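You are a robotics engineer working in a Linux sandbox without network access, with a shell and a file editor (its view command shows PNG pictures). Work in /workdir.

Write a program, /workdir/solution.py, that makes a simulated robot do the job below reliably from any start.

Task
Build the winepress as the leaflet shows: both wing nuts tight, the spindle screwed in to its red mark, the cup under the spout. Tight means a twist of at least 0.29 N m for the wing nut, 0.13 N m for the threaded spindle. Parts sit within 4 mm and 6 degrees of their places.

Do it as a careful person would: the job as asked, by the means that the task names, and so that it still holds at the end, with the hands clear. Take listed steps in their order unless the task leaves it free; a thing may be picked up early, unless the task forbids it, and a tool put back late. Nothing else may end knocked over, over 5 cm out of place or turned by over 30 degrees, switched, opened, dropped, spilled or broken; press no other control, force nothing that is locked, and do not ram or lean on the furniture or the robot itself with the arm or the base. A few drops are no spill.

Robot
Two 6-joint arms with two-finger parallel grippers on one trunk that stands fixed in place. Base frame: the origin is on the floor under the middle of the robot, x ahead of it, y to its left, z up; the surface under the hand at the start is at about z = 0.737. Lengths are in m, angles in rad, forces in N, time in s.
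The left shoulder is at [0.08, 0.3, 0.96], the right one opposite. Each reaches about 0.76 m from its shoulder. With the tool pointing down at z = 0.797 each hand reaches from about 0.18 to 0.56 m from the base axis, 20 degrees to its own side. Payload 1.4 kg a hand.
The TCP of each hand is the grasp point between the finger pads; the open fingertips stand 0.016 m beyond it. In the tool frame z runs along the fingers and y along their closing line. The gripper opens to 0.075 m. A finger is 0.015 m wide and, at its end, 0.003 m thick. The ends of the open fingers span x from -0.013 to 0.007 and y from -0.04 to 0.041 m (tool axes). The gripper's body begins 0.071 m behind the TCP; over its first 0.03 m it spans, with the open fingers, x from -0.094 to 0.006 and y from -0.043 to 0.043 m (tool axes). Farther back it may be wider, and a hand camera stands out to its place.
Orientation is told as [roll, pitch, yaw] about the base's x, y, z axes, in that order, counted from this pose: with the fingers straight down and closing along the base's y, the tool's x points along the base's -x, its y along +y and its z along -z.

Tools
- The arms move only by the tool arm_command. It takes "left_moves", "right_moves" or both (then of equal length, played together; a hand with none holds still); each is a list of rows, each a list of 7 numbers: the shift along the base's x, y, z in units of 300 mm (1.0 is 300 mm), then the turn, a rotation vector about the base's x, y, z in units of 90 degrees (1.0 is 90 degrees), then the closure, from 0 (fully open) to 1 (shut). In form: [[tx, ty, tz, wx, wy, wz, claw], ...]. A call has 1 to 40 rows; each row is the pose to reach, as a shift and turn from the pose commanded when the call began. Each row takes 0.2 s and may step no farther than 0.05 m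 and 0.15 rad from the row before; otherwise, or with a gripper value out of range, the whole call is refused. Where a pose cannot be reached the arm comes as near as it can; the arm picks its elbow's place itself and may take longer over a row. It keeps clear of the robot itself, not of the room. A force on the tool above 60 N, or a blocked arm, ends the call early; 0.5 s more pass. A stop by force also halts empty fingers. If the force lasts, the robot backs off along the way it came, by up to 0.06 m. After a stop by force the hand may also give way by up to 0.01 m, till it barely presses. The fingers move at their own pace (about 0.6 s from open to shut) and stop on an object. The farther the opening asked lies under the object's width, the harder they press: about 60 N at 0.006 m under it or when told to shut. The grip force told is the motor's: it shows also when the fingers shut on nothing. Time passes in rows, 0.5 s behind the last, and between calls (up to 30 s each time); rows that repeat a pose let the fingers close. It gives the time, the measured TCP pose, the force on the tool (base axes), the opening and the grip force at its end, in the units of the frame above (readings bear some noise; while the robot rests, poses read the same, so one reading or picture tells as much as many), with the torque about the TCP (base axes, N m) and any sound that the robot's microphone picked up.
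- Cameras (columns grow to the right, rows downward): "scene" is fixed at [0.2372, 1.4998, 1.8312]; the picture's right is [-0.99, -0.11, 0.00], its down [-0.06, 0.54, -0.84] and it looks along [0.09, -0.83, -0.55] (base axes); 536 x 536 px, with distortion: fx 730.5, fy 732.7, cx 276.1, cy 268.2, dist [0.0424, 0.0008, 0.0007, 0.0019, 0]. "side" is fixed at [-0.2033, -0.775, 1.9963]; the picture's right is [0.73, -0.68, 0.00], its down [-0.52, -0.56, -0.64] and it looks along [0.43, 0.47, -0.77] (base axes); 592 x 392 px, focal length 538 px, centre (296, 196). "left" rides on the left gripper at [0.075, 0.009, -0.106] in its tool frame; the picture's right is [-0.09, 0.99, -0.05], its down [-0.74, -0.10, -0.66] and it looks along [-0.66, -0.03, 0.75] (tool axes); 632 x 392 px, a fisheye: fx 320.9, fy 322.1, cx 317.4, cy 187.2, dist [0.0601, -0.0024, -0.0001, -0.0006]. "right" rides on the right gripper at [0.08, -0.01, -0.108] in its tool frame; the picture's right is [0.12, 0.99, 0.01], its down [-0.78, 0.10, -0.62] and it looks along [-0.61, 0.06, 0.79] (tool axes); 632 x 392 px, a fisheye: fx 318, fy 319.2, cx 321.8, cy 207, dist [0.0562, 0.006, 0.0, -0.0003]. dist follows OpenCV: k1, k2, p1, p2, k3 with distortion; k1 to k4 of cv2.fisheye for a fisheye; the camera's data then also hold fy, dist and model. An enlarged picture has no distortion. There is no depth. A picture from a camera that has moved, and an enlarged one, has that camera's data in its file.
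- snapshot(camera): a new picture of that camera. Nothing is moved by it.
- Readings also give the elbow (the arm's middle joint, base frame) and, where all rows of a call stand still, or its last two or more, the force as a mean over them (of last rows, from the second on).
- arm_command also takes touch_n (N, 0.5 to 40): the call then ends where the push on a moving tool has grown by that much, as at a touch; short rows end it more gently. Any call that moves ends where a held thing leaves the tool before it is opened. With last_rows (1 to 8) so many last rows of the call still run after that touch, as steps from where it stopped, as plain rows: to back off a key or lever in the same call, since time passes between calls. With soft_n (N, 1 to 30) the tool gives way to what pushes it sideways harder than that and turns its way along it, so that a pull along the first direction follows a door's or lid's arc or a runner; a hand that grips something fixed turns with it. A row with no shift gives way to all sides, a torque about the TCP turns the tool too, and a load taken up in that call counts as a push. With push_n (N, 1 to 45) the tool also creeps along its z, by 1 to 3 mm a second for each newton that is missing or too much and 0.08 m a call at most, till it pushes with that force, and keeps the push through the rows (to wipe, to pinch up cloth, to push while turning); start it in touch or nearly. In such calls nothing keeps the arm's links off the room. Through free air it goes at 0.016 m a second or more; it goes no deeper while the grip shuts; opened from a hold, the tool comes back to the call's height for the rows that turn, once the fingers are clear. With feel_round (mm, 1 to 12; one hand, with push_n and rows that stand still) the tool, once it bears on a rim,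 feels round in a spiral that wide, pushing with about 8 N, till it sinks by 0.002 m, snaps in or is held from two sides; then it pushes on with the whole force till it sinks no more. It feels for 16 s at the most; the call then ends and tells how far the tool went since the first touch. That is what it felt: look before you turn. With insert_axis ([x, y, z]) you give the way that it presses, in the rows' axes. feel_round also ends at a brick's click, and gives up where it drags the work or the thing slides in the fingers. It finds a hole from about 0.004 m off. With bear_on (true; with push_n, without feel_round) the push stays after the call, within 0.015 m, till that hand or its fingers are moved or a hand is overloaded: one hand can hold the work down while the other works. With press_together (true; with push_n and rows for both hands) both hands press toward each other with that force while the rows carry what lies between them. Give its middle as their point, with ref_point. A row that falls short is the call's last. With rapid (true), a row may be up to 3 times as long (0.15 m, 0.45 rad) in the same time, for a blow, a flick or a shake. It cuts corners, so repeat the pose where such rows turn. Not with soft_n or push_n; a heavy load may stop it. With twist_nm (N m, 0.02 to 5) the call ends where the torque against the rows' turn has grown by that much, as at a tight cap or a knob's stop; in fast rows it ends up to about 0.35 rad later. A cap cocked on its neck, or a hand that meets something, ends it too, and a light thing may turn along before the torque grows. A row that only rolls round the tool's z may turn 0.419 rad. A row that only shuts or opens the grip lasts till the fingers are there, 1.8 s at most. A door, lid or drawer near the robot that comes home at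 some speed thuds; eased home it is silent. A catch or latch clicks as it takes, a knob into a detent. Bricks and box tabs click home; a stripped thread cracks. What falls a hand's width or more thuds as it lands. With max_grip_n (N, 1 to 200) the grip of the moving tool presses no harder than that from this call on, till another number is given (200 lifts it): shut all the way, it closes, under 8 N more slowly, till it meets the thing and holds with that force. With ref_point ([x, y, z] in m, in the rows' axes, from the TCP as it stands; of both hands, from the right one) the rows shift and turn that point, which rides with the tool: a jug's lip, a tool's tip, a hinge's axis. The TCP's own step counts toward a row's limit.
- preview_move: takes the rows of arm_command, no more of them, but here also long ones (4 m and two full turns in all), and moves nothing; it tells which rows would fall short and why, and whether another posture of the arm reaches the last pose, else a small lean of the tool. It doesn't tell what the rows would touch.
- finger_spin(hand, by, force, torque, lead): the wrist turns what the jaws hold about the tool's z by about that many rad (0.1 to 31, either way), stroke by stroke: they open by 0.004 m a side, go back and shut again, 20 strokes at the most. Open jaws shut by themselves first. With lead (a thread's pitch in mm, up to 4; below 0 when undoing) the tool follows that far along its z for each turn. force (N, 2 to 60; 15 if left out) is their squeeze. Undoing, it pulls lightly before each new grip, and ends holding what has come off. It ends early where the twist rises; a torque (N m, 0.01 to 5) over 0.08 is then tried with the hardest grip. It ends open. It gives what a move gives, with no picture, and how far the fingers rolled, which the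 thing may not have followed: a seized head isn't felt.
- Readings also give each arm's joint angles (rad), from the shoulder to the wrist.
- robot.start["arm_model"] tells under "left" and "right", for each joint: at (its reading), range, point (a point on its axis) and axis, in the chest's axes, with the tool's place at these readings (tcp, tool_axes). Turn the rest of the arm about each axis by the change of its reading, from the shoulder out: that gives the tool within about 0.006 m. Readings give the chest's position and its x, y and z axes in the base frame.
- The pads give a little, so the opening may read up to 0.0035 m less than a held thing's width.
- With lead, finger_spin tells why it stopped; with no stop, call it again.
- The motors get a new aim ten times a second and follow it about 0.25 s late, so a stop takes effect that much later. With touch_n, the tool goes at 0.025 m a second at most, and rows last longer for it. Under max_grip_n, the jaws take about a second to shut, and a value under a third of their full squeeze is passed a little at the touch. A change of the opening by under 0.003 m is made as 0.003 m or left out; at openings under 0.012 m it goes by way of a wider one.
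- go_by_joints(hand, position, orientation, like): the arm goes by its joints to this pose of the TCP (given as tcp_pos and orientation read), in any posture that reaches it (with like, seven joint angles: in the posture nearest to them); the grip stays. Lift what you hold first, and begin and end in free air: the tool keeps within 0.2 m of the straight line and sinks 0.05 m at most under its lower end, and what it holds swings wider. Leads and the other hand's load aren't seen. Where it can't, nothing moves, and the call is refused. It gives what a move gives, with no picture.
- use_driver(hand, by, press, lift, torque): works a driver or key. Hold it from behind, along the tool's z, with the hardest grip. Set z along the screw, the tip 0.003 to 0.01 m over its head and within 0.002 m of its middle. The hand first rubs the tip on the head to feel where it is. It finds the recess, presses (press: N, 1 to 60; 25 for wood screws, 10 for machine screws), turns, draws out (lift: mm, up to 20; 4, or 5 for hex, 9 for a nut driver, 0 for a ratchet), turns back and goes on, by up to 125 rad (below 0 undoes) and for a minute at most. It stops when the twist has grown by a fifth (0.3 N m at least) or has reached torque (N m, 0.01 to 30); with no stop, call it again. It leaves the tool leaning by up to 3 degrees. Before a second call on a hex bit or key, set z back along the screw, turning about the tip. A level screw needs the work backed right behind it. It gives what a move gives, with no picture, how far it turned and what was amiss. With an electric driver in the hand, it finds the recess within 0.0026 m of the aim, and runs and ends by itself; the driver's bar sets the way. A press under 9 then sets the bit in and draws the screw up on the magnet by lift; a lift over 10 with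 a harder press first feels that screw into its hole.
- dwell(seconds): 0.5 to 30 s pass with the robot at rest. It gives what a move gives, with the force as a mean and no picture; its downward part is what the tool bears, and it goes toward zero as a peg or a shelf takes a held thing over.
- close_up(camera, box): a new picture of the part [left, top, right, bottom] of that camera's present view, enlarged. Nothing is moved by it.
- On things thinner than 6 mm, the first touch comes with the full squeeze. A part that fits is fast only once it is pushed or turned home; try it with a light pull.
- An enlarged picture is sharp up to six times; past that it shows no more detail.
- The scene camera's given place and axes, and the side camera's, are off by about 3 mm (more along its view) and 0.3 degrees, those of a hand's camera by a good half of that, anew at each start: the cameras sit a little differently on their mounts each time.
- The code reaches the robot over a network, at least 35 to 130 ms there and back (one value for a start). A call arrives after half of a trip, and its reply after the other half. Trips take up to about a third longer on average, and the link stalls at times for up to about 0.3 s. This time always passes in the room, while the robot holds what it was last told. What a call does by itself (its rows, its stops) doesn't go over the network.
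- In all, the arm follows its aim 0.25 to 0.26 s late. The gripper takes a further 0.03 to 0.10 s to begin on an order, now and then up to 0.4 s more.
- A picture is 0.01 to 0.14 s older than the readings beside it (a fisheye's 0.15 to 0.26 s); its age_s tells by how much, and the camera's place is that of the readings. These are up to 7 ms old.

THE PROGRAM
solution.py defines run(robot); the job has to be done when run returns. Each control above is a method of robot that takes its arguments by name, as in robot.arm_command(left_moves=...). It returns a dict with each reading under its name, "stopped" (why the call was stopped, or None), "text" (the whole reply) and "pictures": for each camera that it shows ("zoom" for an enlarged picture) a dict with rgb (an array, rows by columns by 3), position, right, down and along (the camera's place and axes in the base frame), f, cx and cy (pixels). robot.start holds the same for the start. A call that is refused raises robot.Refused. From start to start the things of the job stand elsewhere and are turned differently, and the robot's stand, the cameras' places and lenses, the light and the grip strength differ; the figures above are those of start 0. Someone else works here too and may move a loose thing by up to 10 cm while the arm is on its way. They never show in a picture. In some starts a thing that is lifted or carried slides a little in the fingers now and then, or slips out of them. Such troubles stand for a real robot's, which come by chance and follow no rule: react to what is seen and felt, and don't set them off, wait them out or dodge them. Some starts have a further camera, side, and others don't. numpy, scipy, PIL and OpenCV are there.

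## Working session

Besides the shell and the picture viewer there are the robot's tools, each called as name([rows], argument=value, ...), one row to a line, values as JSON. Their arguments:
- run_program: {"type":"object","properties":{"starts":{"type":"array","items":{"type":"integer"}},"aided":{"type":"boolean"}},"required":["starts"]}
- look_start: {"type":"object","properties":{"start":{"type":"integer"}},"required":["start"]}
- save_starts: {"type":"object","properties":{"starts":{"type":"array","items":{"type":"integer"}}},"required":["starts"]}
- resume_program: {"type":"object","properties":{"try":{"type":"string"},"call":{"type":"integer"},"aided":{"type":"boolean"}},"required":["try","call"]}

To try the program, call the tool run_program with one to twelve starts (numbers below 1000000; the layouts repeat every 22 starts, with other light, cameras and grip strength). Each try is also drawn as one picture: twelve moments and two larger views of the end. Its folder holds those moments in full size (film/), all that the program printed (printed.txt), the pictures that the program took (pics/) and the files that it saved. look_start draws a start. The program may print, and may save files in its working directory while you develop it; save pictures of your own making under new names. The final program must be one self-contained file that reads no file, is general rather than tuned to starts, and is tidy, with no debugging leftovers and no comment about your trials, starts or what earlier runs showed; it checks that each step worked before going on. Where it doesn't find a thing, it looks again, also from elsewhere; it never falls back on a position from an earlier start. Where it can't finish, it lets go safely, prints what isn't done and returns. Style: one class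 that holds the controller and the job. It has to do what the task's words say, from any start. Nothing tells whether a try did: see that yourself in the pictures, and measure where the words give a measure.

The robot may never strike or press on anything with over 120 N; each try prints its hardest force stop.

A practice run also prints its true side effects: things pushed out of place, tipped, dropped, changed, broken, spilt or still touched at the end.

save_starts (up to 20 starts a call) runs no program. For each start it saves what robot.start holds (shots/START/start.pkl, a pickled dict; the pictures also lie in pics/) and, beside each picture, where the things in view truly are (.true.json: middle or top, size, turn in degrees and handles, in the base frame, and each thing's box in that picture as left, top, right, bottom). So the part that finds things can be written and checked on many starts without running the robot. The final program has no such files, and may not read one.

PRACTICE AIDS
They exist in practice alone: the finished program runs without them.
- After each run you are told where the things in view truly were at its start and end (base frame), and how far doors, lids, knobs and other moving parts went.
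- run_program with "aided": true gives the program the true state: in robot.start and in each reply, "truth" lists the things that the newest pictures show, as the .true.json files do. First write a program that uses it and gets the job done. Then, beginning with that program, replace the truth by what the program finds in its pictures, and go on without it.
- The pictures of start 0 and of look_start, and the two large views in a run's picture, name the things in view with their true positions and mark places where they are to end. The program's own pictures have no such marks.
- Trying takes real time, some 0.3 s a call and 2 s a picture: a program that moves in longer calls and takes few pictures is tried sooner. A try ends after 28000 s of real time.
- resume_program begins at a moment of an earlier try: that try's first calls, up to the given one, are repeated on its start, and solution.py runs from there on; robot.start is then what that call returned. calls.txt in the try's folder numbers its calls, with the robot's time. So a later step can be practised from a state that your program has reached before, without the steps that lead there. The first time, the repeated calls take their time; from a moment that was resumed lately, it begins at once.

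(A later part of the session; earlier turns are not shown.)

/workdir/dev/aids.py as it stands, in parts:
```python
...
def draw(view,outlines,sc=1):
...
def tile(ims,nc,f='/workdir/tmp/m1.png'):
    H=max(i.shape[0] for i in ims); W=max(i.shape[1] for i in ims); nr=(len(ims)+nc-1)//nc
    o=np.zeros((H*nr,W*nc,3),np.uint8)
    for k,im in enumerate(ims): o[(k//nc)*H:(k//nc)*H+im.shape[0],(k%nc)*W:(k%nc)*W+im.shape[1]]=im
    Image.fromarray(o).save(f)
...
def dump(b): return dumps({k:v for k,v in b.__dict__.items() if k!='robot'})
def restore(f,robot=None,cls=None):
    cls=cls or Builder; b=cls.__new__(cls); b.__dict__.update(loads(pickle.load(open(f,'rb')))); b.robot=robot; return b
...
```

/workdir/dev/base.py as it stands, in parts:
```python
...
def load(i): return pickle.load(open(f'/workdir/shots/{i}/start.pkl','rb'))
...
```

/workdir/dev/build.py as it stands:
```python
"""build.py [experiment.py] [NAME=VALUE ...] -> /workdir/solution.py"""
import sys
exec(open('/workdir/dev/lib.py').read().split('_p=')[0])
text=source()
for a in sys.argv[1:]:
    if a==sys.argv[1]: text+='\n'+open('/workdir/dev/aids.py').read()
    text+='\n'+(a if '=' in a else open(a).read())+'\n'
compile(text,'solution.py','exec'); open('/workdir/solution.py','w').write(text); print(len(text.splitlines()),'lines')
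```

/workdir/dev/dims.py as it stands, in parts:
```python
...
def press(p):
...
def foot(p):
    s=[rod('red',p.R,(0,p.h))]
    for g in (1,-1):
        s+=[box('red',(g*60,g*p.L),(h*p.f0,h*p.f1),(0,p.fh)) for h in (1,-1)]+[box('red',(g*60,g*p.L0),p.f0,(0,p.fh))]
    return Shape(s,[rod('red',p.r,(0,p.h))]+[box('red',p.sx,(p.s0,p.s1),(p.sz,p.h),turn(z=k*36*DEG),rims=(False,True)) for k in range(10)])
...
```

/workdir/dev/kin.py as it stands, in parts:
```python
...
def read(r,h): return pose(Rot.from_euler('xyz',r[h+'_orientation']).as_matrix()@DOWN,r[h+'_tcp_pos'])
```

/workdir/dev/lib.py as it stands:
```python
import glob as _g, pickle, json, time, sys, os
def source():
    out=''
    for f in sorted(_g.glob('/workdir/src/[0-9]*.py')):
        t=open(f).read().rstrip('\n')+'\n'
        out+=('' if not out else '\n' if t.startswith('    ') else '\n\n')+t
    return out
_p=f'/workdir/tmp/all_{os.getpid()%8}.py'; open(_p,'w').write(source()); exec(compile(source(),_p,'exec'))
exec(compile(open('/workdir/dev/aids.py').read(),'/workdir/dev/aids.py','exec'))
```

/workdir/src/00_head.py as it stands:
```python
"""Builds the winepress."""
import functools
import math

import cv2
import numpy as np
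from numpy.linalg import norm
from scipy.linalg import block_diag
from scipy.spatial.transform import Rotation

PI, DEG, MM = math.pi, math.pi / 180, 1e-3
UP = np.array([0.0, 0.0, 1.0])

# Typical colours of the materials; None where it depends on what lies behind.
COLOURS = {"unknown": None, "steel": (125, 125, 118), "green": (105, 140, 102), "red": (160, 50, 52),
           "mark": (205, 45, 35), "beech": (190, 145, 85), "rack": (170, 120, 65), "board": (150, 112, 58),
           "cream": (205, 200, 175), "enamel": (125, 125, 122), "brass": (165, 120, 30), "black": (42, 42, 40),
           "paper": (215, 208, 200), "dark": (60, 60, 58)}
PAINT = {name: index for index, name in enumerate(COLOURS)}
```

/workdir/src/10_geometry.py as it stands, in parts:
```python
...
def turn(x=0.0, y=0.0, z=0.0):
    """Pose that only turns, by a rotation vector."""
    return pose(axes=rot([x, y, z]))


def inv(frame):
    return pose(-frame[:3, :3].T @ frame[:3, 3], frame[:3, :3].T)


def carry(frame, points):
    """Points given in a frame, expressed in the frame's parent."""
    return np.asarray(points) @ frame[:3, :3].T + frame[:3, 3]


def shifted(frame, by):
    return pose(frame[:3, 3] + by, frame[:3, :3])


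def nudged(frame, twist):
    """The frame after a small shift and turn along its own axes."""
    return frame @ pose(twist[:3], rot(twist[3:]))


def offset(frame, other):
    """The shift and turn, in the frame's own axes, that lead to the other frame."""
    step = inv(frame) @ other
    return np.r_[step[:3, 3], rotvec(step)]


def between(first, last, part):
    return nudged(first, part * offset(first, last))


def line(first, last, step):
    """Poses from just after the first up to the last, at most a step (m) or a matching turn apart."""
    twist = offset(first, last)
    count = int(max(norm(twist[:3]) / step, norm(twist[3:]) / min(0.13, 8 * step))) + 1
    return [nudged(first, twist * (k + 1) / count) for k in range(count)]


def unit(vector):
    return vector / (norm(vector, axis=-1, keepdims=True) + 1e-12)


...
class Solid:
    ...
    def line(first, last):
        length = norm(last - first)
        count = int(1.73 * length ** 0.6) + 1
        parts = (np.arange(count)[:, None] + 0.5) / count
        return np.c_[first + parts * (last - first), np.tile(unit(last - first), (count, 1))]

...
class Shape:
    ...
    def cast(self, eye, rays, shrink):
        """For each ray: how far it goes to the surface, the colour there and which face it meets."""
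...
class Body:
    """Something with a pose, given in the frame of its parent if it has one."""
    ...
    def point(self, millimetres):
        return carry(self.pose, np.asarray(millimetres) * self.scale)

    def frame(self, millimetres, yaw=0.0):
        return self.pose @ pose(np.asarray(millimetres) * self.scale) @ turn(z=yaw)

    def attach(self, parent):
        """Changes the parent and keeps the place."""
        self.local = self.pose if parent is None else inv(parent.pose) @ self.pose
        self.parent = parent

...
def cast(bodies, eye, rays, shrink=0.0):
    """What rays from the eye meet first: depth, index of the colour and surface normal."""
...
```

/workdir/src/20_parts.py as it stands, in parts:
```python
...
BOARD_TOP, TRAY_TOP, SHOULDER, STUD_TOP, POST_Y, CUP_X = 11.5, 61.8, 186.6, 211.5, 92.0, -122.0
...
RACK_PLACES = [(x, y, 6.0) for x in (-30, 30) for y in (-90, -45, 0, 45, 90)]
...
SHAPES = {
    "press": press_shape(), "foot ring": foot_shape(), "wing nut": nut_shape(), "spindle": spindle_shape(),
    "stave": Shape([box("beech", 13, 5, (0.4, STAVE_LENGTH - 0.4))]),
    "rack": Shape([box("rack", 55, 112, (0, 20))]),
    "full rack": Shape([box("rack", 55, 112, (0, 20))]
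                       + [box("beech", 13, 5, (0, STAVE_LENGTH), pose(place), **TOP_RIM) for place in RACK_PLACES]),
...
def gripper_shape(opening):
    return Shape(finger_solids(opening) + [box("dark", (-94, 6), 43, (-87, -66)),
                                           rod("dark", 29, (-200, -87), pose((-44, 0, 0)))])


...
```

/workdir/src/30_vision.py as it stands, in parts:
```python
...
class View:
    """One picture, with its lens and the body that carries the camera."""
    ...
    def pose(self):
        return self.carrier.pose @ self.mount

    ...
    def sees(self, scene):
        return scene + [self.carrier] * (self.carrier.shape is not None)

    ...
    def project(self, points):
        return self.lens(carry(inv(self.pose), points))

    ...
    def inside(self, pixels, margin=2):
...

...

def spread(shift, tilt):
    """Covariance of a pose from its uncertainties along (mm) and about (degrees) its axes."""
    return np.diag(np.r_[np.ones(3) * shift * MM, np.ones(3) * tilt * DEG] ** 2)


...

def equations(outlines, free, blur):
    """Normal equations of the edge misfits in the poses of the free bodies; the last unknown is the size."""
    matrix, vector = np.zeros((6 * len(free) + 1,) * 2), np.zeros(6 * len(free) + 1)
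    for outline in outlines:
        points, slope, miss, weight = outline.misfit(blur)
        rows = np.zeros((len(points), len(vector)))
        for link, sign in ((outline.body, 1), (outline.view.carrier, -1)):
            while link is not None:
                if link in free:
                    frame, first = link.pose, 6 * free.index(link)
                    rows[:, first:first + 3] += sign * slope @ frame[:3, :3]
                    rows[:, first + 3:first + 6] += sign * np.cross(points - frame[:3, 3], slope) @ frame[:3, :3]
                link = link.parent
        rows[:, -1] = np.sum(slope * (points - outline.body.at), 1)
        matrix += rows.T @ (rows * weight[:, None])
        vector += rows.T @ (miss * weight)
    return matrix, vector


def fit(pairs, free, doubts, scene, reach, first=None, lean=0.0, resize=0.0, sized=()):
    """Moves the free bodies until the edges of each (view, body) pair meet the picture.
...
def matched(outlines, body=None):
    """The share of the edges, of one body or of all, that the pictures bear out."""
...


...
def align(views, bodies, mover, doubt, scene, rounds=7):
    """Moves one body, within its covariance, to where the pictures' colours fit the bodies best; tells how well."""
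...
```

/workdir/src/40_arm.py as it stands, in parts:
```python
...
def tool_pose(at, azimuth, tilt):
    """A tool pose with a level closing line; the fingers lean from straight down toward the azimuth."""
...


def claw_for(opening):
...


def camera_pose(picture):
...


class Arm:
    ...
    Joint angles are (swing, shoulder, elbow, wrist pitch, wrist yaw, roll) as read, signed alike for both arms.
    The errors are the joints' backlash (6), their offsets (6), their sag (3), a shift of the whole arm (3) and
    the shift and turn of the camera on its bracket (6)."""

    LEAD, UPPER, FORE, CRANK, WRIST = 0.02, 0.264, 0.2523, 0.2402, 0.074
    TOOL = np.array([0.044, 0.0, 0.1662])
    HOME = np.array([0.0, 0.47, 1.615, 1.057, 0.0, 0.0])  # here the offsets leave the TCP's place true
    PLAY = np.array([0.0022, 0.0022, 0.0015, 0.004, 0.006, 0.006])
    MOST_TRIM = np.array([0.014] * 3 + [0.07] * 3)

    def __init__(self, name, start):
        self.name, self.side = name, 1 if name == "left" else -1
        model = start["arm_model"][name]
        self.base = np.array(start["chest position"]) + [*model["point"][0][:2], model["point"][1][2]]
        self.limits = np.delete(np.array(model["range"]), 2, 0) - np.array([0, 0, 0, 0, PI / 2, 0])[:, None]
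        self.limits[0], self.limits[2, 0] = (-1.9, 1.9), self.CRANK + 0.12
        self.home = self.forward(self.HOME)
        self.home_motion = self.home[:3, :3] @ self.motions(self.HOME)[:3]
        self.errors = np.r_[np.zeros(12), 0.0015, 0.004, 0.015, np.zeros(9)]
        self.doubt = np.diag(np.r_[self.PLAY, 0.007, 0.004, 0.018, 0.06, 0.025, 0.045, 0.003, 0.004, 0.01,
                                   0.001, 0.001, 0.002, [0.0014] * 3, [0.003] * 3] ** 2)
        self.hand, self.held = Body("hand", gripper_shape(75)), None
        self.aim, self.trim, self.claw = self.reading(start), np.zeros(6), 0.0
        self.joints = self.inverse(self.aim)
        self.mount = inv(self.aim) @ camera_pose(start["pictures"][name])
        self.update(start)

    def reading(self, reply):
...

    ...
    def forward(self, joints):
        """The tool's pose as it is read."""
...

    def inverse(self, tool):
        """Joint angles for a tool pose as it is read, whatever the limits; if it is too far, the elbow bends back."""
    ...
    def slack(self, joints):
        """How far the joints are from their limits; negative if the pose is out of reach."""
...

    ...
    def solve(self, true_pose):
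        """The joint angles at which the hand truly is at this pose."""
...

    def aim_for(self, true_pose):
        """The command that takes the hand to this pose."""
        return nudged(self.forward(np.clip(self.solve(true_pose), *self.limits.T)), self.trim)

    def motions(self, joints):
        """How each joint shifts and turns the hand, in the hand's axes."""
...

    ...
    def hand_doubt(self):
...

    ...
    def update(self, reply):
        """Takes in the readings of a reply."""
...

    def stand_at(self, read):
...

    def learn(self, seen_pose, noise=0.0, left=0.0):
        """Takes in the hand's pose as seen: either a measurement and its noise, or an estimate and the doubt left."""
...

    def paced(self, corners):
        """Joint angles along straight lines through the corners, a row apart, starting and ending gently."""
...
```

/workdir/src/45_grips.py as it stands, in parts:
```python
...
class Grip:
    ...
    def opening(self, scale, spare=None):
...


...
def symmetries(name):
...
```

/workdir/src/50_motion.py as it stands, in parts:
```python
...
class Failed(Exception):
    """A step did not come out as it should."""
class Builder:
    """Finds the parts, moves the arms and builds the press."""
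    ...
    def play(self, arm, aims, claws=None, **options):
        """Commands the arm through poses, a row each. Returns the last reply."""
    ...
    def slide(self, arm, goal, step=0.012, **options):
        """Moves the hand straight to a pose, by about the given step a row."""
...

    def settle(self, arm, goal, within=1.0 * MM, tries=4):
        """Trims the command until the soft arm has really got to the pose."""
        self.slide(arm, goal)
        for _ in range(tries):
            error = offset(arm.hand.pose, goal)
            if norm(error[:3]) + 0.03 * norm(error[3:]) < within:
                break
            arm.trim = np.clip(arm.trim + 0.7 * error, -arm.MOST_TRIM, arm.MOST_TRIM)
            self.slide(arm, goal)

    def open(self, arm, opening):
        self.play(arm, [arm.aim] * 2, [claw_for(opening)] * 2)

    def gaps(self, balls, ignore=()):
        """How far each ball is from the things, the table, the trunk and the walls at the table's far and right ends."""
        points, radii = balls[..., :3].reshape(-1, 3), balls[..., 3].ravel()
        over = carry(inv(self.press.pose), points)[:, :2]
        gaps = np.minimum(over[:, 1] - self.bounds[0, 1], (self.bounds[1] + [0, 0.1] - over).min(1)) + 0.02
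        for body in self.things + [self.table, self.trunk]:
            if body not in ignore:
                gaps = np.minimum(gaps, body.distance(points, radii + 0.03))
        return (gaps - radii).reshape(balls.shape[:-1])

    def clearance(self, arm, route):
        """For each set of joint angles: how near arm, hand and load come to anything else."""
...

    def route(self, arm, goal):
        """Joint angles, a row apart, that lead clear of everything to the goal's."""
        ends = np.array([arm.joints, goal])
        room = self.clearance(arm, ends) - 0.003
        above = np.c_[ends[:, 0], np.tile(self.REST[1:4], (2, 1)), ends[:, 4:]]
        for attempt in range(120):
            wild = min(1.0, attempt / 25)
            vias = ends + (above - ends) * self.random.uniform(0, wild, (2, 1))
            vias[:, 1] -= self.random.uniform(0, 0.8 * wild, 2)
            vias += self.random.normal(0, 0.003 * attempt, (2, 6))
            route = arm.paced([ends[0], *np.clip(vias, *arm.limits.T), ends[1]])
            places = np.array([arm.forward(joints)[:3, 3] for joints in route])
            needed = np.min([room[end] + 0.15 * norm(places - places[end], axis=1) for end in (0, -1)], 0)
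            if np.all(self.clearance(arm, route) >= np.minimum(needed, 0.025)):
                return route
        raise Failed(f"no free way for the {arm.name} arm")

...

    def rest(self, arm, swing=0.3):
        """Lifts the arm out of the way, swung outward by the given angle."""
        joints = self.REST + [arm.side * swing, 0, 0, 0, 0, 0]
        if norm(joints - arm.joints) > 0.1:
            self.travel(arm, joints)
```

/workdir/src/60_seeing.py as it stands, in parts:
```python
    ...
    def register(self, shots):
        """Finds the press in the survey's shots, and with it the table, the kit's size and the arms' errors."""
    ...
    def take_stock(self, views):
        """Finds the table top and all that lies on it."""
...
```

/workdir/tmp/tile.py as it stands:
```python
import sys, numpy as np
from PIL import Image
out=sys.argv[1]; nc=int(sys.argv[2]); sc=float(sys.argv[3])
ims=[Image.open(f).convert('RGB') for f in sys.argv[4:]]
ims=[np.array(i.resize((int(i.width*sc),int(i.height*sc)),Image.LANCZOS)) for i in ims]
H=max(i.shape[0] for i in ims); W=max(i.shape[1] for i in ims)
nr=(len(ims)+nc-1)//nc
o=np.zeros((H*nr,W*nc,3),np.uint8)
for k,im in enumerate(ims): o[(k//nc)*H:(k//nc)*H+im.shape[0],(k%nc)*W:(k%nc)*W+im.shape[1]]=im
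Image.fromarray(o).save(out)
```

```bash
cd /workdir && python3 - <<'E'
s=open('src/40_arm.py').read()
s=s.replace("    MOST_TRIM = np.array([0.014] * 3 + [0.07] * 3)\n","")
s=s.replace("self.aim, self.trim, self.claw = self.reading(start), np.zeros(6), 0.0","self.aim, self.claw = self.reading(start), 0.0")
s=s.replace("return nudged(self.forward(np.clip(self.solve(true_pose), *self.limits.T)), self.trim)","return self.forward(np.clip(self.solve(true_pose), *self.limits.T))")
s=s.replace('''self.hand, self.held = Body("hand", gripper_shape(75)), None''','''self.hand, self.held, self.grip = Body("hand", gripper_shape(75)), None, None''')
s=s.replace('''        self.update(start)
''','''        self.camera = View(start["pictures"][name], self.hand, self.mount)
        self.update(start)
''')
open('src/40_arm.py','w').write(s)

s=open('src/50_motion.py').read()
a=s.index('    def settle('); b=s.index('    def open(')
s=s[:a]+'''    def settle(self, arm, goal, within=1.0 * MM, tries=4):
        """Trims the command until the soft arm has really got to the pose."""
        self.slide(arm, goal)
        for _ in range(tries):
            error = offset(arm.hand.pose, goal)
            if norm(error[:3]) + 0.03 * norm(error[3:]) < within:
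                break
            arm.aim = between(arm.aim, arm.read, 0.8)
            self.slide(arm, goal)

'''+s[b:]
a=s.index('    def route('); b=s.index('    def rest(')
s=s[:a]+'''    def escape(self, arm, joints):
        """Joint angles that lead in short steps from these into free air."""
        route, ways = [joints], unit(np.array([way for way in np.ndindex(3, 3, 3) if way != (1, 1, 1)]) - 1.0)
        room, gain = self.clearance(arm, route)[0], 1.0
        while room < 0.027 and gain > 0.0003:
            steps = [arm.inverse(shifted(arm.forward(route[-1]), 0.014 * way)) for way in ways]
            rooms = np.where([arm.slack(step) > 0.03 for step in steps], self.clearance(arm, steps), -1.0)
            gains = rooms - room + 0.002 * ways[:, 2]
            room, gain = rooms[gains.argmax()], gains.max()
            route += [steps[gains.argmax()]] * int(gain > 0)
        return route

    def route(self, arm, goal):
        """Joint angles, a row apart, that lead clear of everything to the goal's."""
        out, back = self.escape(arm, arm.joints), self.escape(arm, goal)[::-1]
        ends = np.array([out[-1], back[0]])
        room = self.clearance(arm, ends) - 0.003
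        above = np.c_[ends[:, 0], np.tile(self.REST[1:4], (2, 1)), ends[:, 4:]]
        for attempt in range(150):
            wild = min(1.0, attempt / 25)
            vias = ends + (above - ends) * self.random.uniform(0, wild, (2, 1))
            vias[:, 1] -= self.random.uniform(0, 0.8 * wild, 2)
            vias += self.random.normal(0, 0.003 * attempt, (2, 6))
            route = arm.paced([ends[0], *np.clip(vias, *arm.limits.T), ends[1]])
            places = np.array([arm.forward(joints)[:3, 3] for joints in route])
            needed = np.min([room[end] + 0.15 * norm(places - places[end], axis=1) for end in (0, -1)], 0)
            if np.all(self.clearance(arm, route) >= np.minimum(needed, 0.025)):
                return out[1:] + route[1:] + back[1:]
        raise Failed(f"no free way for the {arm.name} arm")

    def travel(self, arm, goal):
        """Takes the arm through free air to a pose, or to a set of joint angles."""
        joints = goal if goal.ndim == 1 else arm.solve(goal)
        if arm.slack(joints) < -0.1:
            raise Failed(f"a pose is out of the {arm.name} arm's reach")
        aims = [arm.forward(joints) for joints in self.route(arm, np.clip(joints, *arm.limits.T))]
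        if self.play(arm, line(arm.aim, aims[0], 0.03) + aims[1:] + aims[-1:])["stopped"]:
            raise Failed(f"the {arm.name} arm was stopped on its way")
        arm.aim = between(arm.aim, arm.read, 0.5)

'''+s[b:]
s=s.replace('''    def gaps(''','''    # ------------------------------------------------------------ finding ways

    def gaps(''')
open('src/50_motion.py','w').write(s)

s=open('src/30_vision.py').read()
a=s.index('def spread('); b=s.index('def equations(')
s=s[:a]+'''def spread(shift, tilt, frame=np.eye(4)):
    """Covariance of a body's pose from its uncertainties along (mm) and about (degrees) the axes of a frame in it."""
    axes = block_diag(*[frame[:3, :3]] * 2)
    axes[:3, 3:] = np.cross(frame[:3, 3], frame[:3, :3].T).T
    return axes @ np.diag(np.r_[np.ones(3) * shift * MM, np.ones(3) * tilt * DEG] ** 2) @ axes.T


def level_spread(body, shift, yaw, loose=0.2):
    """Covariance, in its own axes, of a body that can slide and turn on a level surface."""
    return spread([shift, shift, loose], [loose, loose, yaw], inv(body.pose) @ pose(body.middle))


'''+s[b:]
s=s.replace("return scene + [self.carrier] * (self.carrier.shape is not None)","return scene + [self.carrier] * (self.carrier.shape is not None and self.carrier not in scene)")
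open('src/30_vision.py','w').write(s)

s=open('src/60_seeing.py').read()
s+='''
    def survey(self):
        """Looks over the table with both hands' cameras."""
        for arm in self.arms:
            arm.claw = claw_for(0.004)
            self.slide(arm, shifted(arm.hand.pose, 0.07 * UP), 0.03)
            self.rest(arm, 0.4)
        shots = []
        for arm in self.arms:
            for swing, shoulder, elbow in ((0.4, 0, 1.66), (-0.15, 0, 1.66), (-0.75, 0.1, 1.45), (-0.5, 0.65, 0.7),
                                           (0.15, 0.65, 0.75)):
                self.travel(arm, np.array([arm.side * swing, shoulder, elbow, *self.REST[3:]]))
                shots.append((arm, View(self.shoot(arm).picture, Body("hand", arm.hand.shape, arm.read), arm.mount)))
            self.rest(arm)
        self.register(shots)
        self.take_stock([view for _, view in shots])
        rack = self.named("full rack")[0]
        rack.name, rack.shape = "rack", SHAPES["rack"]
        self.things += [Body("stave", SHAPES["stave"], pose(self.scale * np.array(place)), rack, self.scale)
                        for place in RACK_PLACES]

    def named(self, name):
        return [thing for thing in self.things if thing.name == name]

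    # ------------------------------------------------------------ looking closely

    def shoot(self, arm, about=None, radius=0.0):
        """A new view from an arm's camera, enlarged to a ball about a point if one is given."""
        if about is None:
            picture = self.robot.snapshot(camera=arm.name)["pictures"][arm.name]
        else:
            lens = arm.camera
            half = np.clip(lens.focal[0] * radius / norm(about - lens.eye), 55, 190)
            middle = np.clip(lens.project(about), half, lens.size - half)
            picture = self.robot.close_up(camera=arm.name, box=[*map(float, np.r_[middle - half, middle + half])])
            picture = picture["pictures"]["zoom"]
        return View(picture, arm.hand, arm.mount)

    def look(self, views, doubts, marks=(), reach=0.005):
        """Fits the hands, and the bodies within their doubts, to fresh views; the marks stand fast. Returns the outlines."""
        hands = [arm.hand for arm in self.arms]
        outlines, left = fit([(view, body) for view in views for body in [*doubts, *marks]], hands + list(doubts),
                             [arm.hand_doubt() for arm in self.arms] + list(doubts.values()), self.scene + hands, reach)
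        for arm, block in zip(self.arms, (slice(0, 6), slice(6, 12))):
            arm.learn(arm.hand.local, left=left[block, block])
        return outlines
'''
open('src/60_seeing.py','w').write(s)
E
cat > src/70_handling.py <<'E'
    # ------------------------------------------------------------ taking hold of parts

    def ways_to_hold(self, part, frame, rise, among=None):
        """For each arm and grip that can lift the part, standing at the frame: the strain and the part's best turn."""
        found, saved = {}, (part.parent, part.local)
        part.parent, part.local = None, frame
        for arm, grip in among or [(arm, grip) for arm in self.arms for grip in GRIPS[part.name]]:
            for symmetry in symmetries(part.name):
                tool = frame @ symmetry @ grip.tool(self.scale)
                strain = self.strain(arm, [shifted(tool, rise * UP), tool], grip.opening(self.scale, 3)) + grip.cost
                if strain < found.get((arm, grip), [math.inf])[0]:
                    found[arm, grip] = strain, symmetry
        part.parent, part.local = saved
        return found

    def plan(self, parts, target, rise):
        """The easiest (arm, grip, part, part's turn, goal) that takes one of the parts to the target, if there is any."""
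        ends, best = self.ways_to_hold(parts[0], target, rise), (math.inf, None)
        for part in parts * bool(ends):
            for (arm, grip), (strain, symmetry) in self.ways_to_hold(part, part.pose, 0.025, ends).items():
                if strain + ends[arm, grip][0] < best[0]:
                    best = strain + ends[arm, grip][0], (arm, grip, part, symmetry, target @ ends[arm, grip][1])
        return best[1]

    def in_hand(self, arm, loose=1.0):
        """Covariance of the held part's pose between the fingers."""
        return spread(np.array([2, 1.5, 2]) * loose, np.array([1.5, 4, 1.5]) * loose, inv(arm.held.local) @ pose(0.008 * UP))

    def pick(self, arm, grip, part, symmetry):
        """Takes a part up and sees how it sits in the hand."""
        part.local = part.local @ symmetry
        tool = grip.tool(self.scale)
        back = unit(UP - (part.pose @ tool)[:3, 2])
        self.open(arm, grip.opening(self.scale))
        self.travel(arm, shifted(part.pose @ tool, 0.05 * back))
        view = self.shoot(arm)
        align([view], [part], part, level_spread(part, 5, 6), self.scene, 5)
        if matched(self.look([view], {part: level_spread(part, 5, 5)}, [self.press]), part) < 0.4:
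            raise Failed(f"the {part.name} is not where it was")
        self.settle(arm, shifted(part.pose @ tool, 0.025 * back), 2 * MM, 1)
        self.look([self.shoot(arm)], {part: level_spread(part, 2, 3)}, [self.press], 0.003)
        self.settle(arm, part.pose @ tool, 1.2 * MM, 3)
        local = inv(arm.hand.pose) @ part.pose
        self.open(arm, grip.width * self.scale - 0.01)
        self.note("closed", round(arm.opening / MM, 1), round(grip.width * self.scale / MM, 1), tw(offset(arm.hand.pose, part.pose @ tool)))
        if not -4.5 * MM < arm.opening - grip.width * self.scale < 3 * MM:
            raise Failed(f"the {part.name} is not properly between the fingers")
        part.parent, part.local, arm.held, arm.grip = arm.hand, local, part, grip
        self.slide(arm, shifted(arm.hand.pose, 0.03 * UP), 0.007)
        outlines = self.look([self.shoot(arm)], {part: self.in_hand(arm)}, reach=0.008)
        self.note("in hand", tw(offset(np.eye(4), part.local @ tool)))
        if matched(outlines, part) < 0.3:
            raise Failed(f"the {part.name} is not seen in the hand")

    def hand_for(self, arm, frame):
        """The hand's pose that puts the held part at the frame."""
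        return frame @ inv(arm.held.local)

    def release(self, arm, spare=4):
        """Lets go of the held part and backs off."""
        arm.held.attach(None)
        arm.held = None
        arm.aim = between(arm.aim, arm.read, 0.0)
        self.open(arm, arm.grip.opening(self.scale, spare))
        self.slide(arm, shifted(arm.hand.pose, 0.025 * unit(UP - arm.hand.pose[:3, 2])), 0.008)

    def watch(self, arm, points, tool):
        """Places the other arm's camera to see the points while this arm's hand is at the pose."""
        other, middle, best = self.other(arm), np.mean(points, 0), (-math.inf, None)
        working = arm.balls(arm.solve(tool), arm.opening)
        own = unit((tool @ arm.mount)[:3, 3] - middle)
        squint = math.atan2(-other.mount[0, 2], other.mount[2, 2]) - 20 * DEG
        poses = [other.hand.pose]
        for azimuth, dip, far in itertools.product(range(0, 121, 15), (18, 30, 42, 54), (0.32, 0.38)):
            azimuth *= -other.side * DEG
            turned = tool_pose((0, 0, 0), azimuth, (90 - dip) * DEG - squint)
            eye = middle - far * tool_pose((0, 0, 0), azimuth, (90 - dip) * DEG)[:3, 2]
            poses.append(shifted(turned, eye - carry(turned, other.mount[:3, 3])))
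        for hand in poses:
            camera, strain = hand @ other.mount, self.strain(other, [hand], other.opening)
            local, rays = carry(inv(camera), points), unit(points - camera[:3, 3])
            if strain < math.inf:
                scene = [thing for thing in self.things if thing is not arm.held] + [Body("hand", other.hand.shape, hand)]
                seen = cast(scene, camera[:3, 3], rays)[0] > norm(local, axis=1) - 0.012
                seen &= other.camera.inside(other.camera.lens(local), 15)
                seen &= np.all(norm(np.cross(rays[:, None], working[:, :3] - camera[:3, 3]), axis=-1) > working[:, 3], 1)
                balls = other.balls(other.solve(hand), other.opening)
                apart = min((norm(balls[:, None, :3] - working[:, :3], axis=-1) - balls[:, 3:] - working[:, 3]).min() - 0.1,
                            self.gaps(balls, [arm.held]).min(), 0.03)
                score = (3 * seen.mean() + norm(np.cross(own, rays[0])) - 0.3 * strain + 60 * apart
                         - 2 * norm(local[0]) + 0.5 * (hand is poses[0]))
                best = max(best, (score, hand), key=lambda entry: entry[0])
        if best[1] is not poses[0]:
            self.travel(other, best[1])
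E
sed -i 's/^import functools/import functools\nimport itertools/' src/00_head.py
cat >> dev/aids.py <<'E'
class _P(pickle.Pickler):
    def persistent_id(s,o):
        if isinstance(o,Shape): return next((('S',n) for n,x in SHAPES.items() if x is o),None)
        if isinstance(o,type) and o.__name__ in('Body','Arm','Shape','Solid','View','Grip','Outline'): return ('C',o.__name__)
class Counting:
    """dev proxy: counts calls"""
    def __init__(s,robot,n=0): s.r=robot; s.n=n; s.start=robot.start; s.Refused=robot.Refused; s.last=robot.start
    def __getattr__(s,k):
        f=getattr(s.r,k)
        def g(**a):
            s.n+=1; r=f(**a)
            if 'clock' in r: s.last=r
            if r.get('stopped'): print(f'  [{s.n} stopped: {r["stopped"]}]')
            return r
        return g
def mark(b,label):
    pickle.dump(dump(b),open(f'cp_{b.robot.n}.pkl','wb')); print(f'## {label}: call {b.robot.n} t={b.robot.last.get("clock")}',flush=True)
def begin(robot,cp=None):
    if not cp: return Builder(Counting(robot))
    run,n=cp; return restore(_g.glob(f'/workdir/runs/{run}*/cp_{n}.pkl')[0],Counting(robot,n))
_look=Builder.look
QUIET=False
def _look2(s,views,doubts,marks=(),reach=0.005):
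    h0=[a.hand.pose for a in s.arms]; p0=[p.local for p in doubts]
    o=_look(s,views,doubts,marks,reach); n=getattr(s.robot,'n',0)
    if not QUIET: print(f'  look{n}',*[f'{a.name[0]}{tw(offset(h,a.hand.pose))}' for a,h in zip(s.arms,h0) if any(v.carrier is a.hand for v in views)][:1],*[f'{p.name[:4]} {matched(o,p):.2f}{tw(offset(q,p.local))}' for p,q in zip(doubts,p0)],*[f'{p.name[:4]} {matched(o,p):.2f}' for p in marks])
    tile([draw(v,o) for v in views],len(views),f'look{n}.jpg')
    return o
Builder.look=_look2
def tw(t): return '['+' '.join(f'{x:.1f}' for x in t[:3]/MM)+'|'+' '.join(f'{x:.1f}' for x in t[3:]/DEG)+']'
E
cat > dev/x1.py <<'E'
def run(robot):
    b=begin(robot); b.survey(); mark(b,'surveyed')
    P=b.press; foot=b.named('foot ring')[0]
    arm,grip,part,sym,goal=b.plan([foot],P.frame((0,0,TRAY_TOP),PI/2),0.16); print(arm.name,grip.at,grip.azimuth,grip.tilt)
    b.pick(arm,grip,part,sym); mark(b,'picked'); print(arm.force)
    top=shifted(goal,0.165*UP)
    b.watch(arm,P.point([(0,POST_Y,STUD_TOP),(0,-POST_Y,STUD_TOP)]),b.hand_for(arm,top))
    b.travel(arm,b.hand_for(arm,top))
    for k in range(2):
        b.look([b.shoot(arm),b.shoot(b.other(arm),top[:3,3],0.13)],{foot:b.in_hand(arm,0.5)},[P]); print('err',tw(offset(top,foot.pose)))
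        b.settle(arm,b.hand_for(arm,top)); print('err',tw(offset(top,foot.pose)))
    for h in (0.11,0.025):
        g=shifted(goal,h*UP); b.settle(arm,b.hand_for(arm,g),2*MM,1); print('err',tw(offset(g,foot.pose)),arm.force)
    b.look([b.shoot(arm),b.shoot(b.other(arm),g[:3,3],0.13)],{foot:b.in_hand(arm,0.3)},[P]); print('err',tw(offset(g,foot.pose)))
    b.settle(arm,b.hand_for(arm,g),0.7*MM); print('err',tw(offset(g,foot.pose)))
    b.slide(arm,b.hand_for(arm,shifted(goal,-0.003*UP)),0.005); print('err',tw(offset(goal,foot.pose)),arm.force)
    b.release(arm)
    b.look([b.shoot(arm),b.shoot(b.other(arm),g[:3,3],0.13)],{foot:spread(2,2)},[P]); print('err',tw(offset(goal,foot.pose)))
    mark(b,'foot')
E
python3 dev/build.py dev/x1.py
```

```text
1470 lines
```

run_program(starts=[13])

```text
start 13: the program ran to its end; ended at 105 s after 69 calls; force stops 0; side effects: none; picture: runs/010_start13/film.png
truly, at the start (base frame, m): slotted foot ring middle [0.658, -0.249, 0.75], turned 41.0 degrees; beech stave middle [0.344, 0.292, 0.783], turned -180.0 degrees; beech stave middle [0.344, 0.248, 0.783], turned -180.0 degrees; beech stave middle [0.344, 0.204, 0.783], turned -180.0 degrees; beech stave middle [0.345, 0.161, 0.783], turned -180.0 degrees; beech stave middle [0.345, 0.117, 0.783], turned -180.0 degrees; beech stave middle [0.402, 0.292, 0.783], turned -180.0 degrees; beech stave middle [0.402, 0.248, 0.783], turned -180.0 degrees; beech stave middle [0.403, 0.205, 0.783], turned -180.0 degrees; beech stave middle [0.403, 0.161, 0.783], turned -3.0 degrees; beech stave middle [0.403, 0.117, 0.783], turned -180.0 degrees; grooved top ring middle [0.592, 0.184, 0.749], turned -30.0 degrees; pressing plate middle [0.546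, 0.364, 0.77], turned 73.0 degrees; cross beam middle [0.459, -0.326, 0.753], turned -115.0 degrees; juice cup middle [0.3, -0.005, 0.762], turned -94.0 degrees; wing nut middle [0.313, -0.228, 0.748], turned -15.0 degrees
truly, at the end (base frame, m): slotted foot ring middle [0.51, -0.042, 0.81], turned 87.0 degrees; beech stave middle [0.344, 0.292, 0.783], turned -180.0 degrees; beech stave middle [0.344, 0.248, 0.783], turned -180.0 degrees; beech stave middle [0.344, 0.204, 0.783], turned -180.0 degrees; beech stave middle [0.345, 0.161, 0.783], turned -180.0 degrees; beech stave middle [0.345, 0.117, 0.783], turned -180.0 degrees; beech stave middle [0.402, 0.292, 0.783], turned -180.0 degrees; beech stave middle [0.402, 0.248, 0.783], turned -180.0 degrees; beech stave middle [0.403, 0.205, 0.783], turned -180.0 degrees; beech stave middle [0.403, 0.161, 0.783], turned -3.0 degrees; beech stave middle [0.403, 0.117, 0.783], turned -180.0 degrees; grooved top ring middle [0.592, 0.184, 0.749], turned -30.0 degrees; pressing plate middle [0.546, 0.364, 0.77], turned 73.0 degrees; cross beam middle [0.459, -0.326, 0.753], turned -115.0 degrees; juice cup middle [0.3, -0.005, 0.762], turned -94.0 degrees; wing nut middle [0.313, -0.228, 0.748], turned -15.0 degrees
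press 10 [0.511, -0.042, 0.736] 0.981
leaflet 1.22; full rack 1.4; foot ring 1.38; top ring 1.53; beam 1.54; plate 1.25; block 1.49; cup 1.19 0.63; wing nut 1.42; wing nut 0.98; spindle 1.16 0.8; ## surveyed: call 26 t=33.4
right [17.74 54.59 13.44] -18 43
  look29 r[-1.5 -4.8 3.1|0.4 -0.3 0.1] foot 0.59[0.1 -4.9 -0.0|-0.0 0.1 -0.8] pres 0.57
  look32 r[0.1 -0.3 0.7|0.1 -0.2 -0.0] foot 0.58[-0.6 -0.0 -0.2|0.1 -0.1 0.1] pres 0.53
closed 23.0 21.9 [0.7 -0.2 -0.4|0.0 0.2 -0.1]
  look39 r[0.0 0.0 0.0|0.0 0.0 0.0] foot 0.55[-0.3 0.5 0.6|-0.1 0.0 0.2]
in hand [1.0 0.8 -1.0|-0.1 0.3 -0.3]
## picked: call 39 t=69.0
[-0.2 -0.7 -5.2]
  look43 l[1.3 2.2 -0.2|0.2 0.0 0.2] foot 0.39[-0.3 0.4 0.2|0.0 -0.1 -0.0] pres 0.40
err [-5.8 14.1 -11.7|3.5 1.1 -1.1]
err [1.9 -0.9 1.3|-0.2 -0.2 0.1]
  look50 l[0.2 0.2 -0.3|0.0 -0.0 0.1] foot 0.40[0.2 -0.0 -0.0|0.0 -0.1 0.1] pres 0.37
err [0.5 -2.0 0.6|-0.2 -0.2 -0.1]
err [0.3 -0.2 0.2|-0.1 -0.1 -0.1]
err [-0.0 1.7 -1.0|0.2 0.2 0.2] [-1.9 -1.  -3.8]
err [0.2 0.8 0.2|0.1 0.1 0.2] [ 0.   0.  -1.7]
  look59 l[0.1 0.1 -0.1|0.0 -0.0 0.0] foot 0.32[0.2 -0.1 -0.2|0.0 -0.1 0.2] pres 0.40
err [0.0 1.3 -1.5|0.3 0.1 0.4]
err [0.1 -0.5 -0.6|-0.3 -0.1 -0.0]
err [1.5 0.8 2.3|-0.2 -0.2 0.1] [-1.3 -1.2 -2.7]
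  look69 l[-0.1 0.0 0.0|-0.0 0.0 0.0] foot 0.35[-1.0 -1.5 -3.1|0.3 0.1 -0.2] pres 0.39
err [0.4 -0.7 -0.9|0.0 -0.1 -0.1]
## foot: call 69 t=104.7
```

```bash
cd /workdir && cd runs/010_start13 && tail -3 calls.txt | cut -c1-300; python3 ../../tmp/tile.py ../../tmp/m1.png 1 1 look50.jpg look69.jpg
```

```text
67 104.7 s arm_command
68 104.8 s snapshot
69 104.9 s close_up
```

View /workdir/tmp/m1.png

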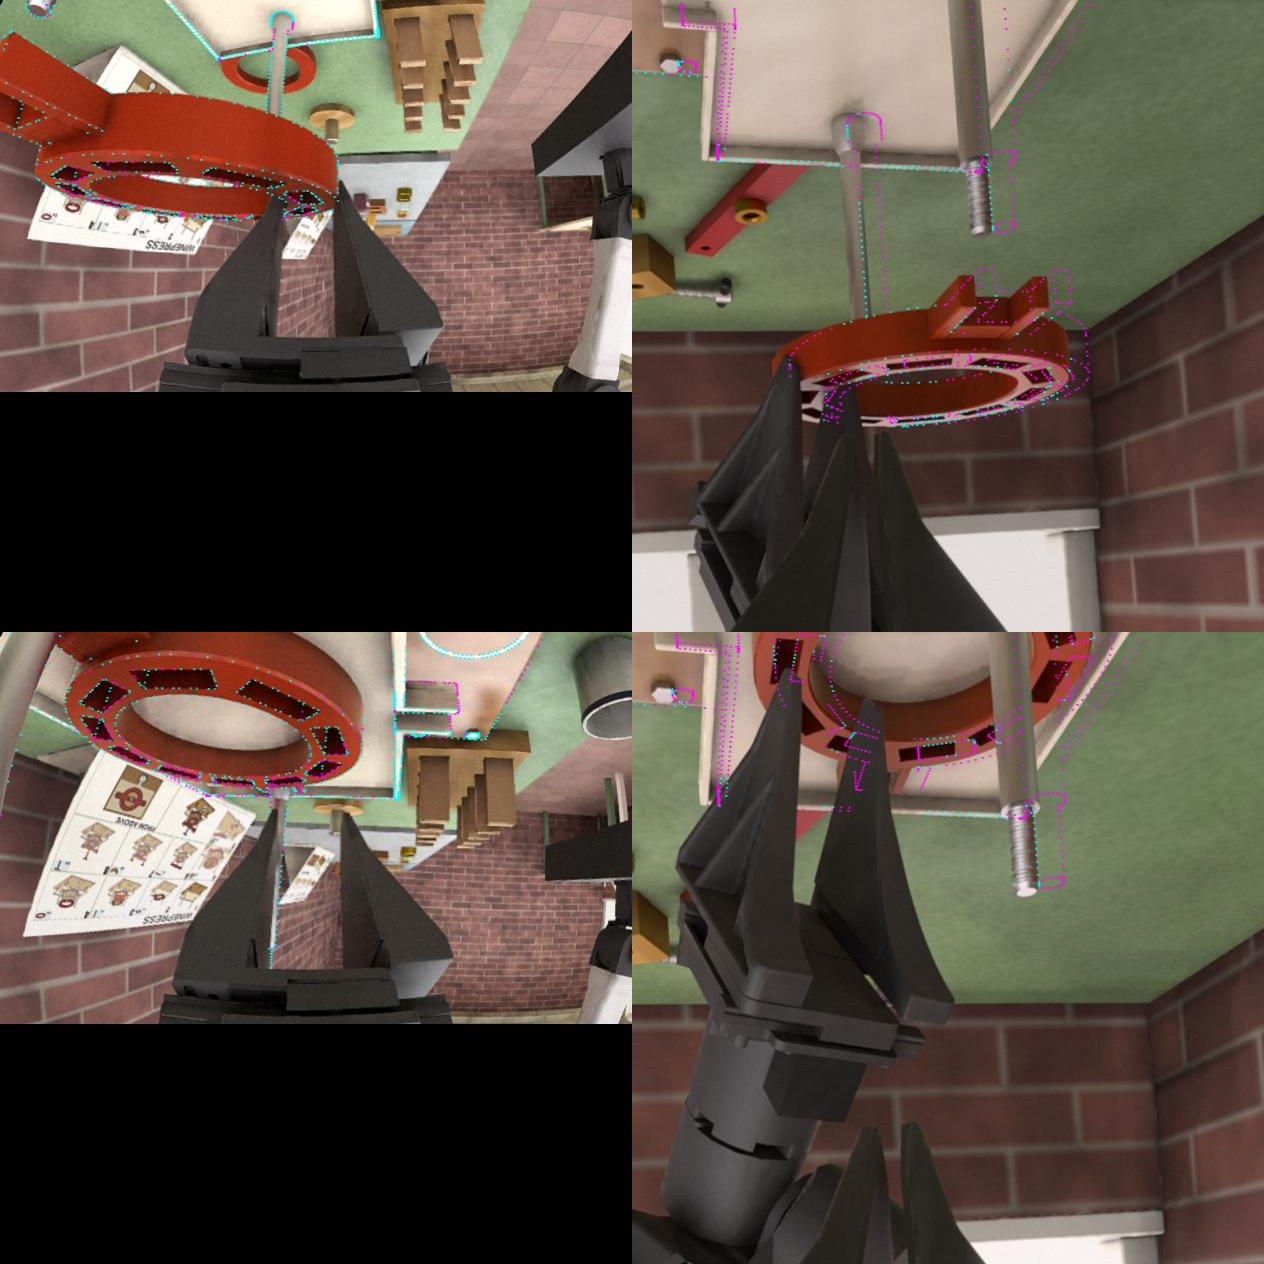

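```bash
cd /workdir && cat >> dev/aids.py <<'E'
def pic(run,n):
    f=_g.glob(f'/workdir/runs/{run}*/pics/{n:03d}_*.png')[0]; p=json.load(open(f[:-3]+'json')); p['rgb']=np.array(Image.open(f).convert('RGB')); return p
def cp(run,n): return restore(_g.glob(f'/workdir/runs/{run}*/cp_{n}.pkl')[0])
E
cat > tmp/q.py <<'E'
exec(open('/workdir/dev/lib.py').read())
b=cp('010',69); a=b.arms[0]; p=pic('010',69); v=View(p,a.hand,a.mount)
print(a.joints, tw(offset(a.read@a.mount,camera_pose(p))), tw(np.sqrt(np.diag(a.hand_doubt()))))
print(a.errors*1e3); print(np.sqrt(np.diag(a.doubt))*1e3); a0=cp('010',26).arms[0]; print(a0.errors*1e3); print(np.sqrt(np.diag(a0.doubt))*1e3)
a0.stand_at(a.read); print(tw(np.sqrt(np.diag(a0.hand_doubt()))))
f=b.named('foot ring')[0]; sc=b.scene+[x.hand for x in b.arms]
print(align([v],[b.press,f],a.hand,spread(5,1.5),sc))
o,C=fit([(v,b.press),(v,f)],[a.hand],[spread(5,2)],sc,0.012); print(matched(o),tw(offset(a0.hand.pose,a.hand.pose)),tw(offset(a.read,a.hand.pose)),tw(np.sqrt(np.diag(C))[:6]))
print(np.linalg.solve(a.motions(a.joints),offset(a0.hand.pose,a.hand.pose))*1e3)
E
python3 tmp/q.py
```

```text
Traceback (most recent call last):
  File "/workdir/tmp/q.py", line 2, in <module>
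    b=cp('010',69); a=b.arms[0]; p=pic('010',69); v=View(p,a.hand,a.mount)
                                   ~~~^^^^^^^^^^
  File "/workdir/dev/aids.py", line 89, in pic
    f=_g.glob(f'/workdir/runs/{run}*/pics/{n:03d}_*.png')[0]; p=json.load(open(f[:-3]+'json')); p['rgb']=np.array(Image.open(f).convert('RGB')); return p
      ~~~~~~~~~~~~~~~~~~~~~~~~~~~~~~~~~~~~~~~~~~~~~~~~~~~^^^
IndexError: list index out of range
```

```bash
cd /workdir && ls runs/010_start13/pics | grep png | tail -8 | tr '\n' ' '; sed -i "s/pic('010',69)/pic('010',int(sorted(os.listdir('runs\/010_start13\/pics'))[-1][:3]))/" tmp/q.py; python3 tmp/q.py
```

```text
052_right.png 053_zoom.png 060_right.png 061_zoom.png 070_right.png 071_zoom.png 082_right.png 083_zoom.png [-0.13  0.14  1.46  1.03  0.71  1.02] [0.3 0.2 0.2|-0.1 -0.2 0.1] [0.4 0.3 0.5|0.1 0.1 0.1]
[  1.28  -0.19  -0.45  -1.03  -0.42   6.12   1.95   1.45 -24.53 136.93  32.78  -1.54   1.57   2.4   25.16  -0.04   0.55   0.73   1.78   0.87  -2.38   1.55  -0.31   0.03]
[ 1.85  1.92  1.41  3.26  3.59  4.3   3.37  3.33  9.19 12.02  3.81  6.15  2.5   3.49  7.61  0.89  0.74  1.19  0.91  0.78  1.01  2.59  2.6   2.98]
[  0.     0.     0.     0.     0.     0.     2.72   0.52 -30.86 138.39  30.91  -3.99   1.12   3.15  26.5   -0.25   0.32   1.18   0.77   0.63  -1.5    0.54  -0.14  -0.02]
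[ 2.2   2.2   1.5   4.    6.    6.    3.65  3.39 10.33 13.16  4.67  6.89  2.51  3.64  7.97  0.9   0.82  1.32  1.15  0.88  1.19  2.92  2.82  2.99]
[2.0 1.8 1.3|0.4 0.4 0.6]
0.7516911029815674
0.5489926535615788 [4.5 8.4 -1.0|-0.3 -0.6 0.1] [19.4 3.5 2.1|5.0 0.7 -5.0] [0.4 0.3 0.5|0.1 0.1 0.1]
[ 22.88  18.92 -11.26  -3.21  16.63  20.31]
```

```bash
cd /workdir && cat > dev/x2.py <<'E'
def run(robot):
    b=begin(robot); b.survey(); mark(b,'surveyed'); rng=np.random.default_rng(1); log=[]
    mid=b.press.point((0,0,80))
    for arm in b.arms:
        qs=[]
        while len(qs)<14:
            q=rng.uniform([-.9,-.8,.6,-1.2,-1.3,-1.9],[.9,1.0,2.6,1.45,1.3,1.9]); T=arm.forward(q); l=carry(inv(T@arm.mount),mid); u=arm.camera.lens(l)
            if 0.15<norm(l)<0.36 and 130<u[0]<500 and 50<u[1]<170 and T[2,3]>0.9 and T[1,3]*arm.side>-0.05 and b.clearance(arm,[q])[0]>0.029: qs.append(q)
        while qs:
            q=qs.pop(int(np.argmin([norm(q-arm.joints) for q in qs])))
            try: b.travel(arm,q)
            except Failed as e: print(e); continue
            log.append((arm.name,arm.read.copy(),b.robot.last[arm.name+'_joint angles'],q,b.shoot(arm).picture))
        b.rest(arm)
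    pickle.dump(log,open('cal.pkl','wb'))
E
python3 dev/build.py dev/x2.py
```

```text
1469 lines
```

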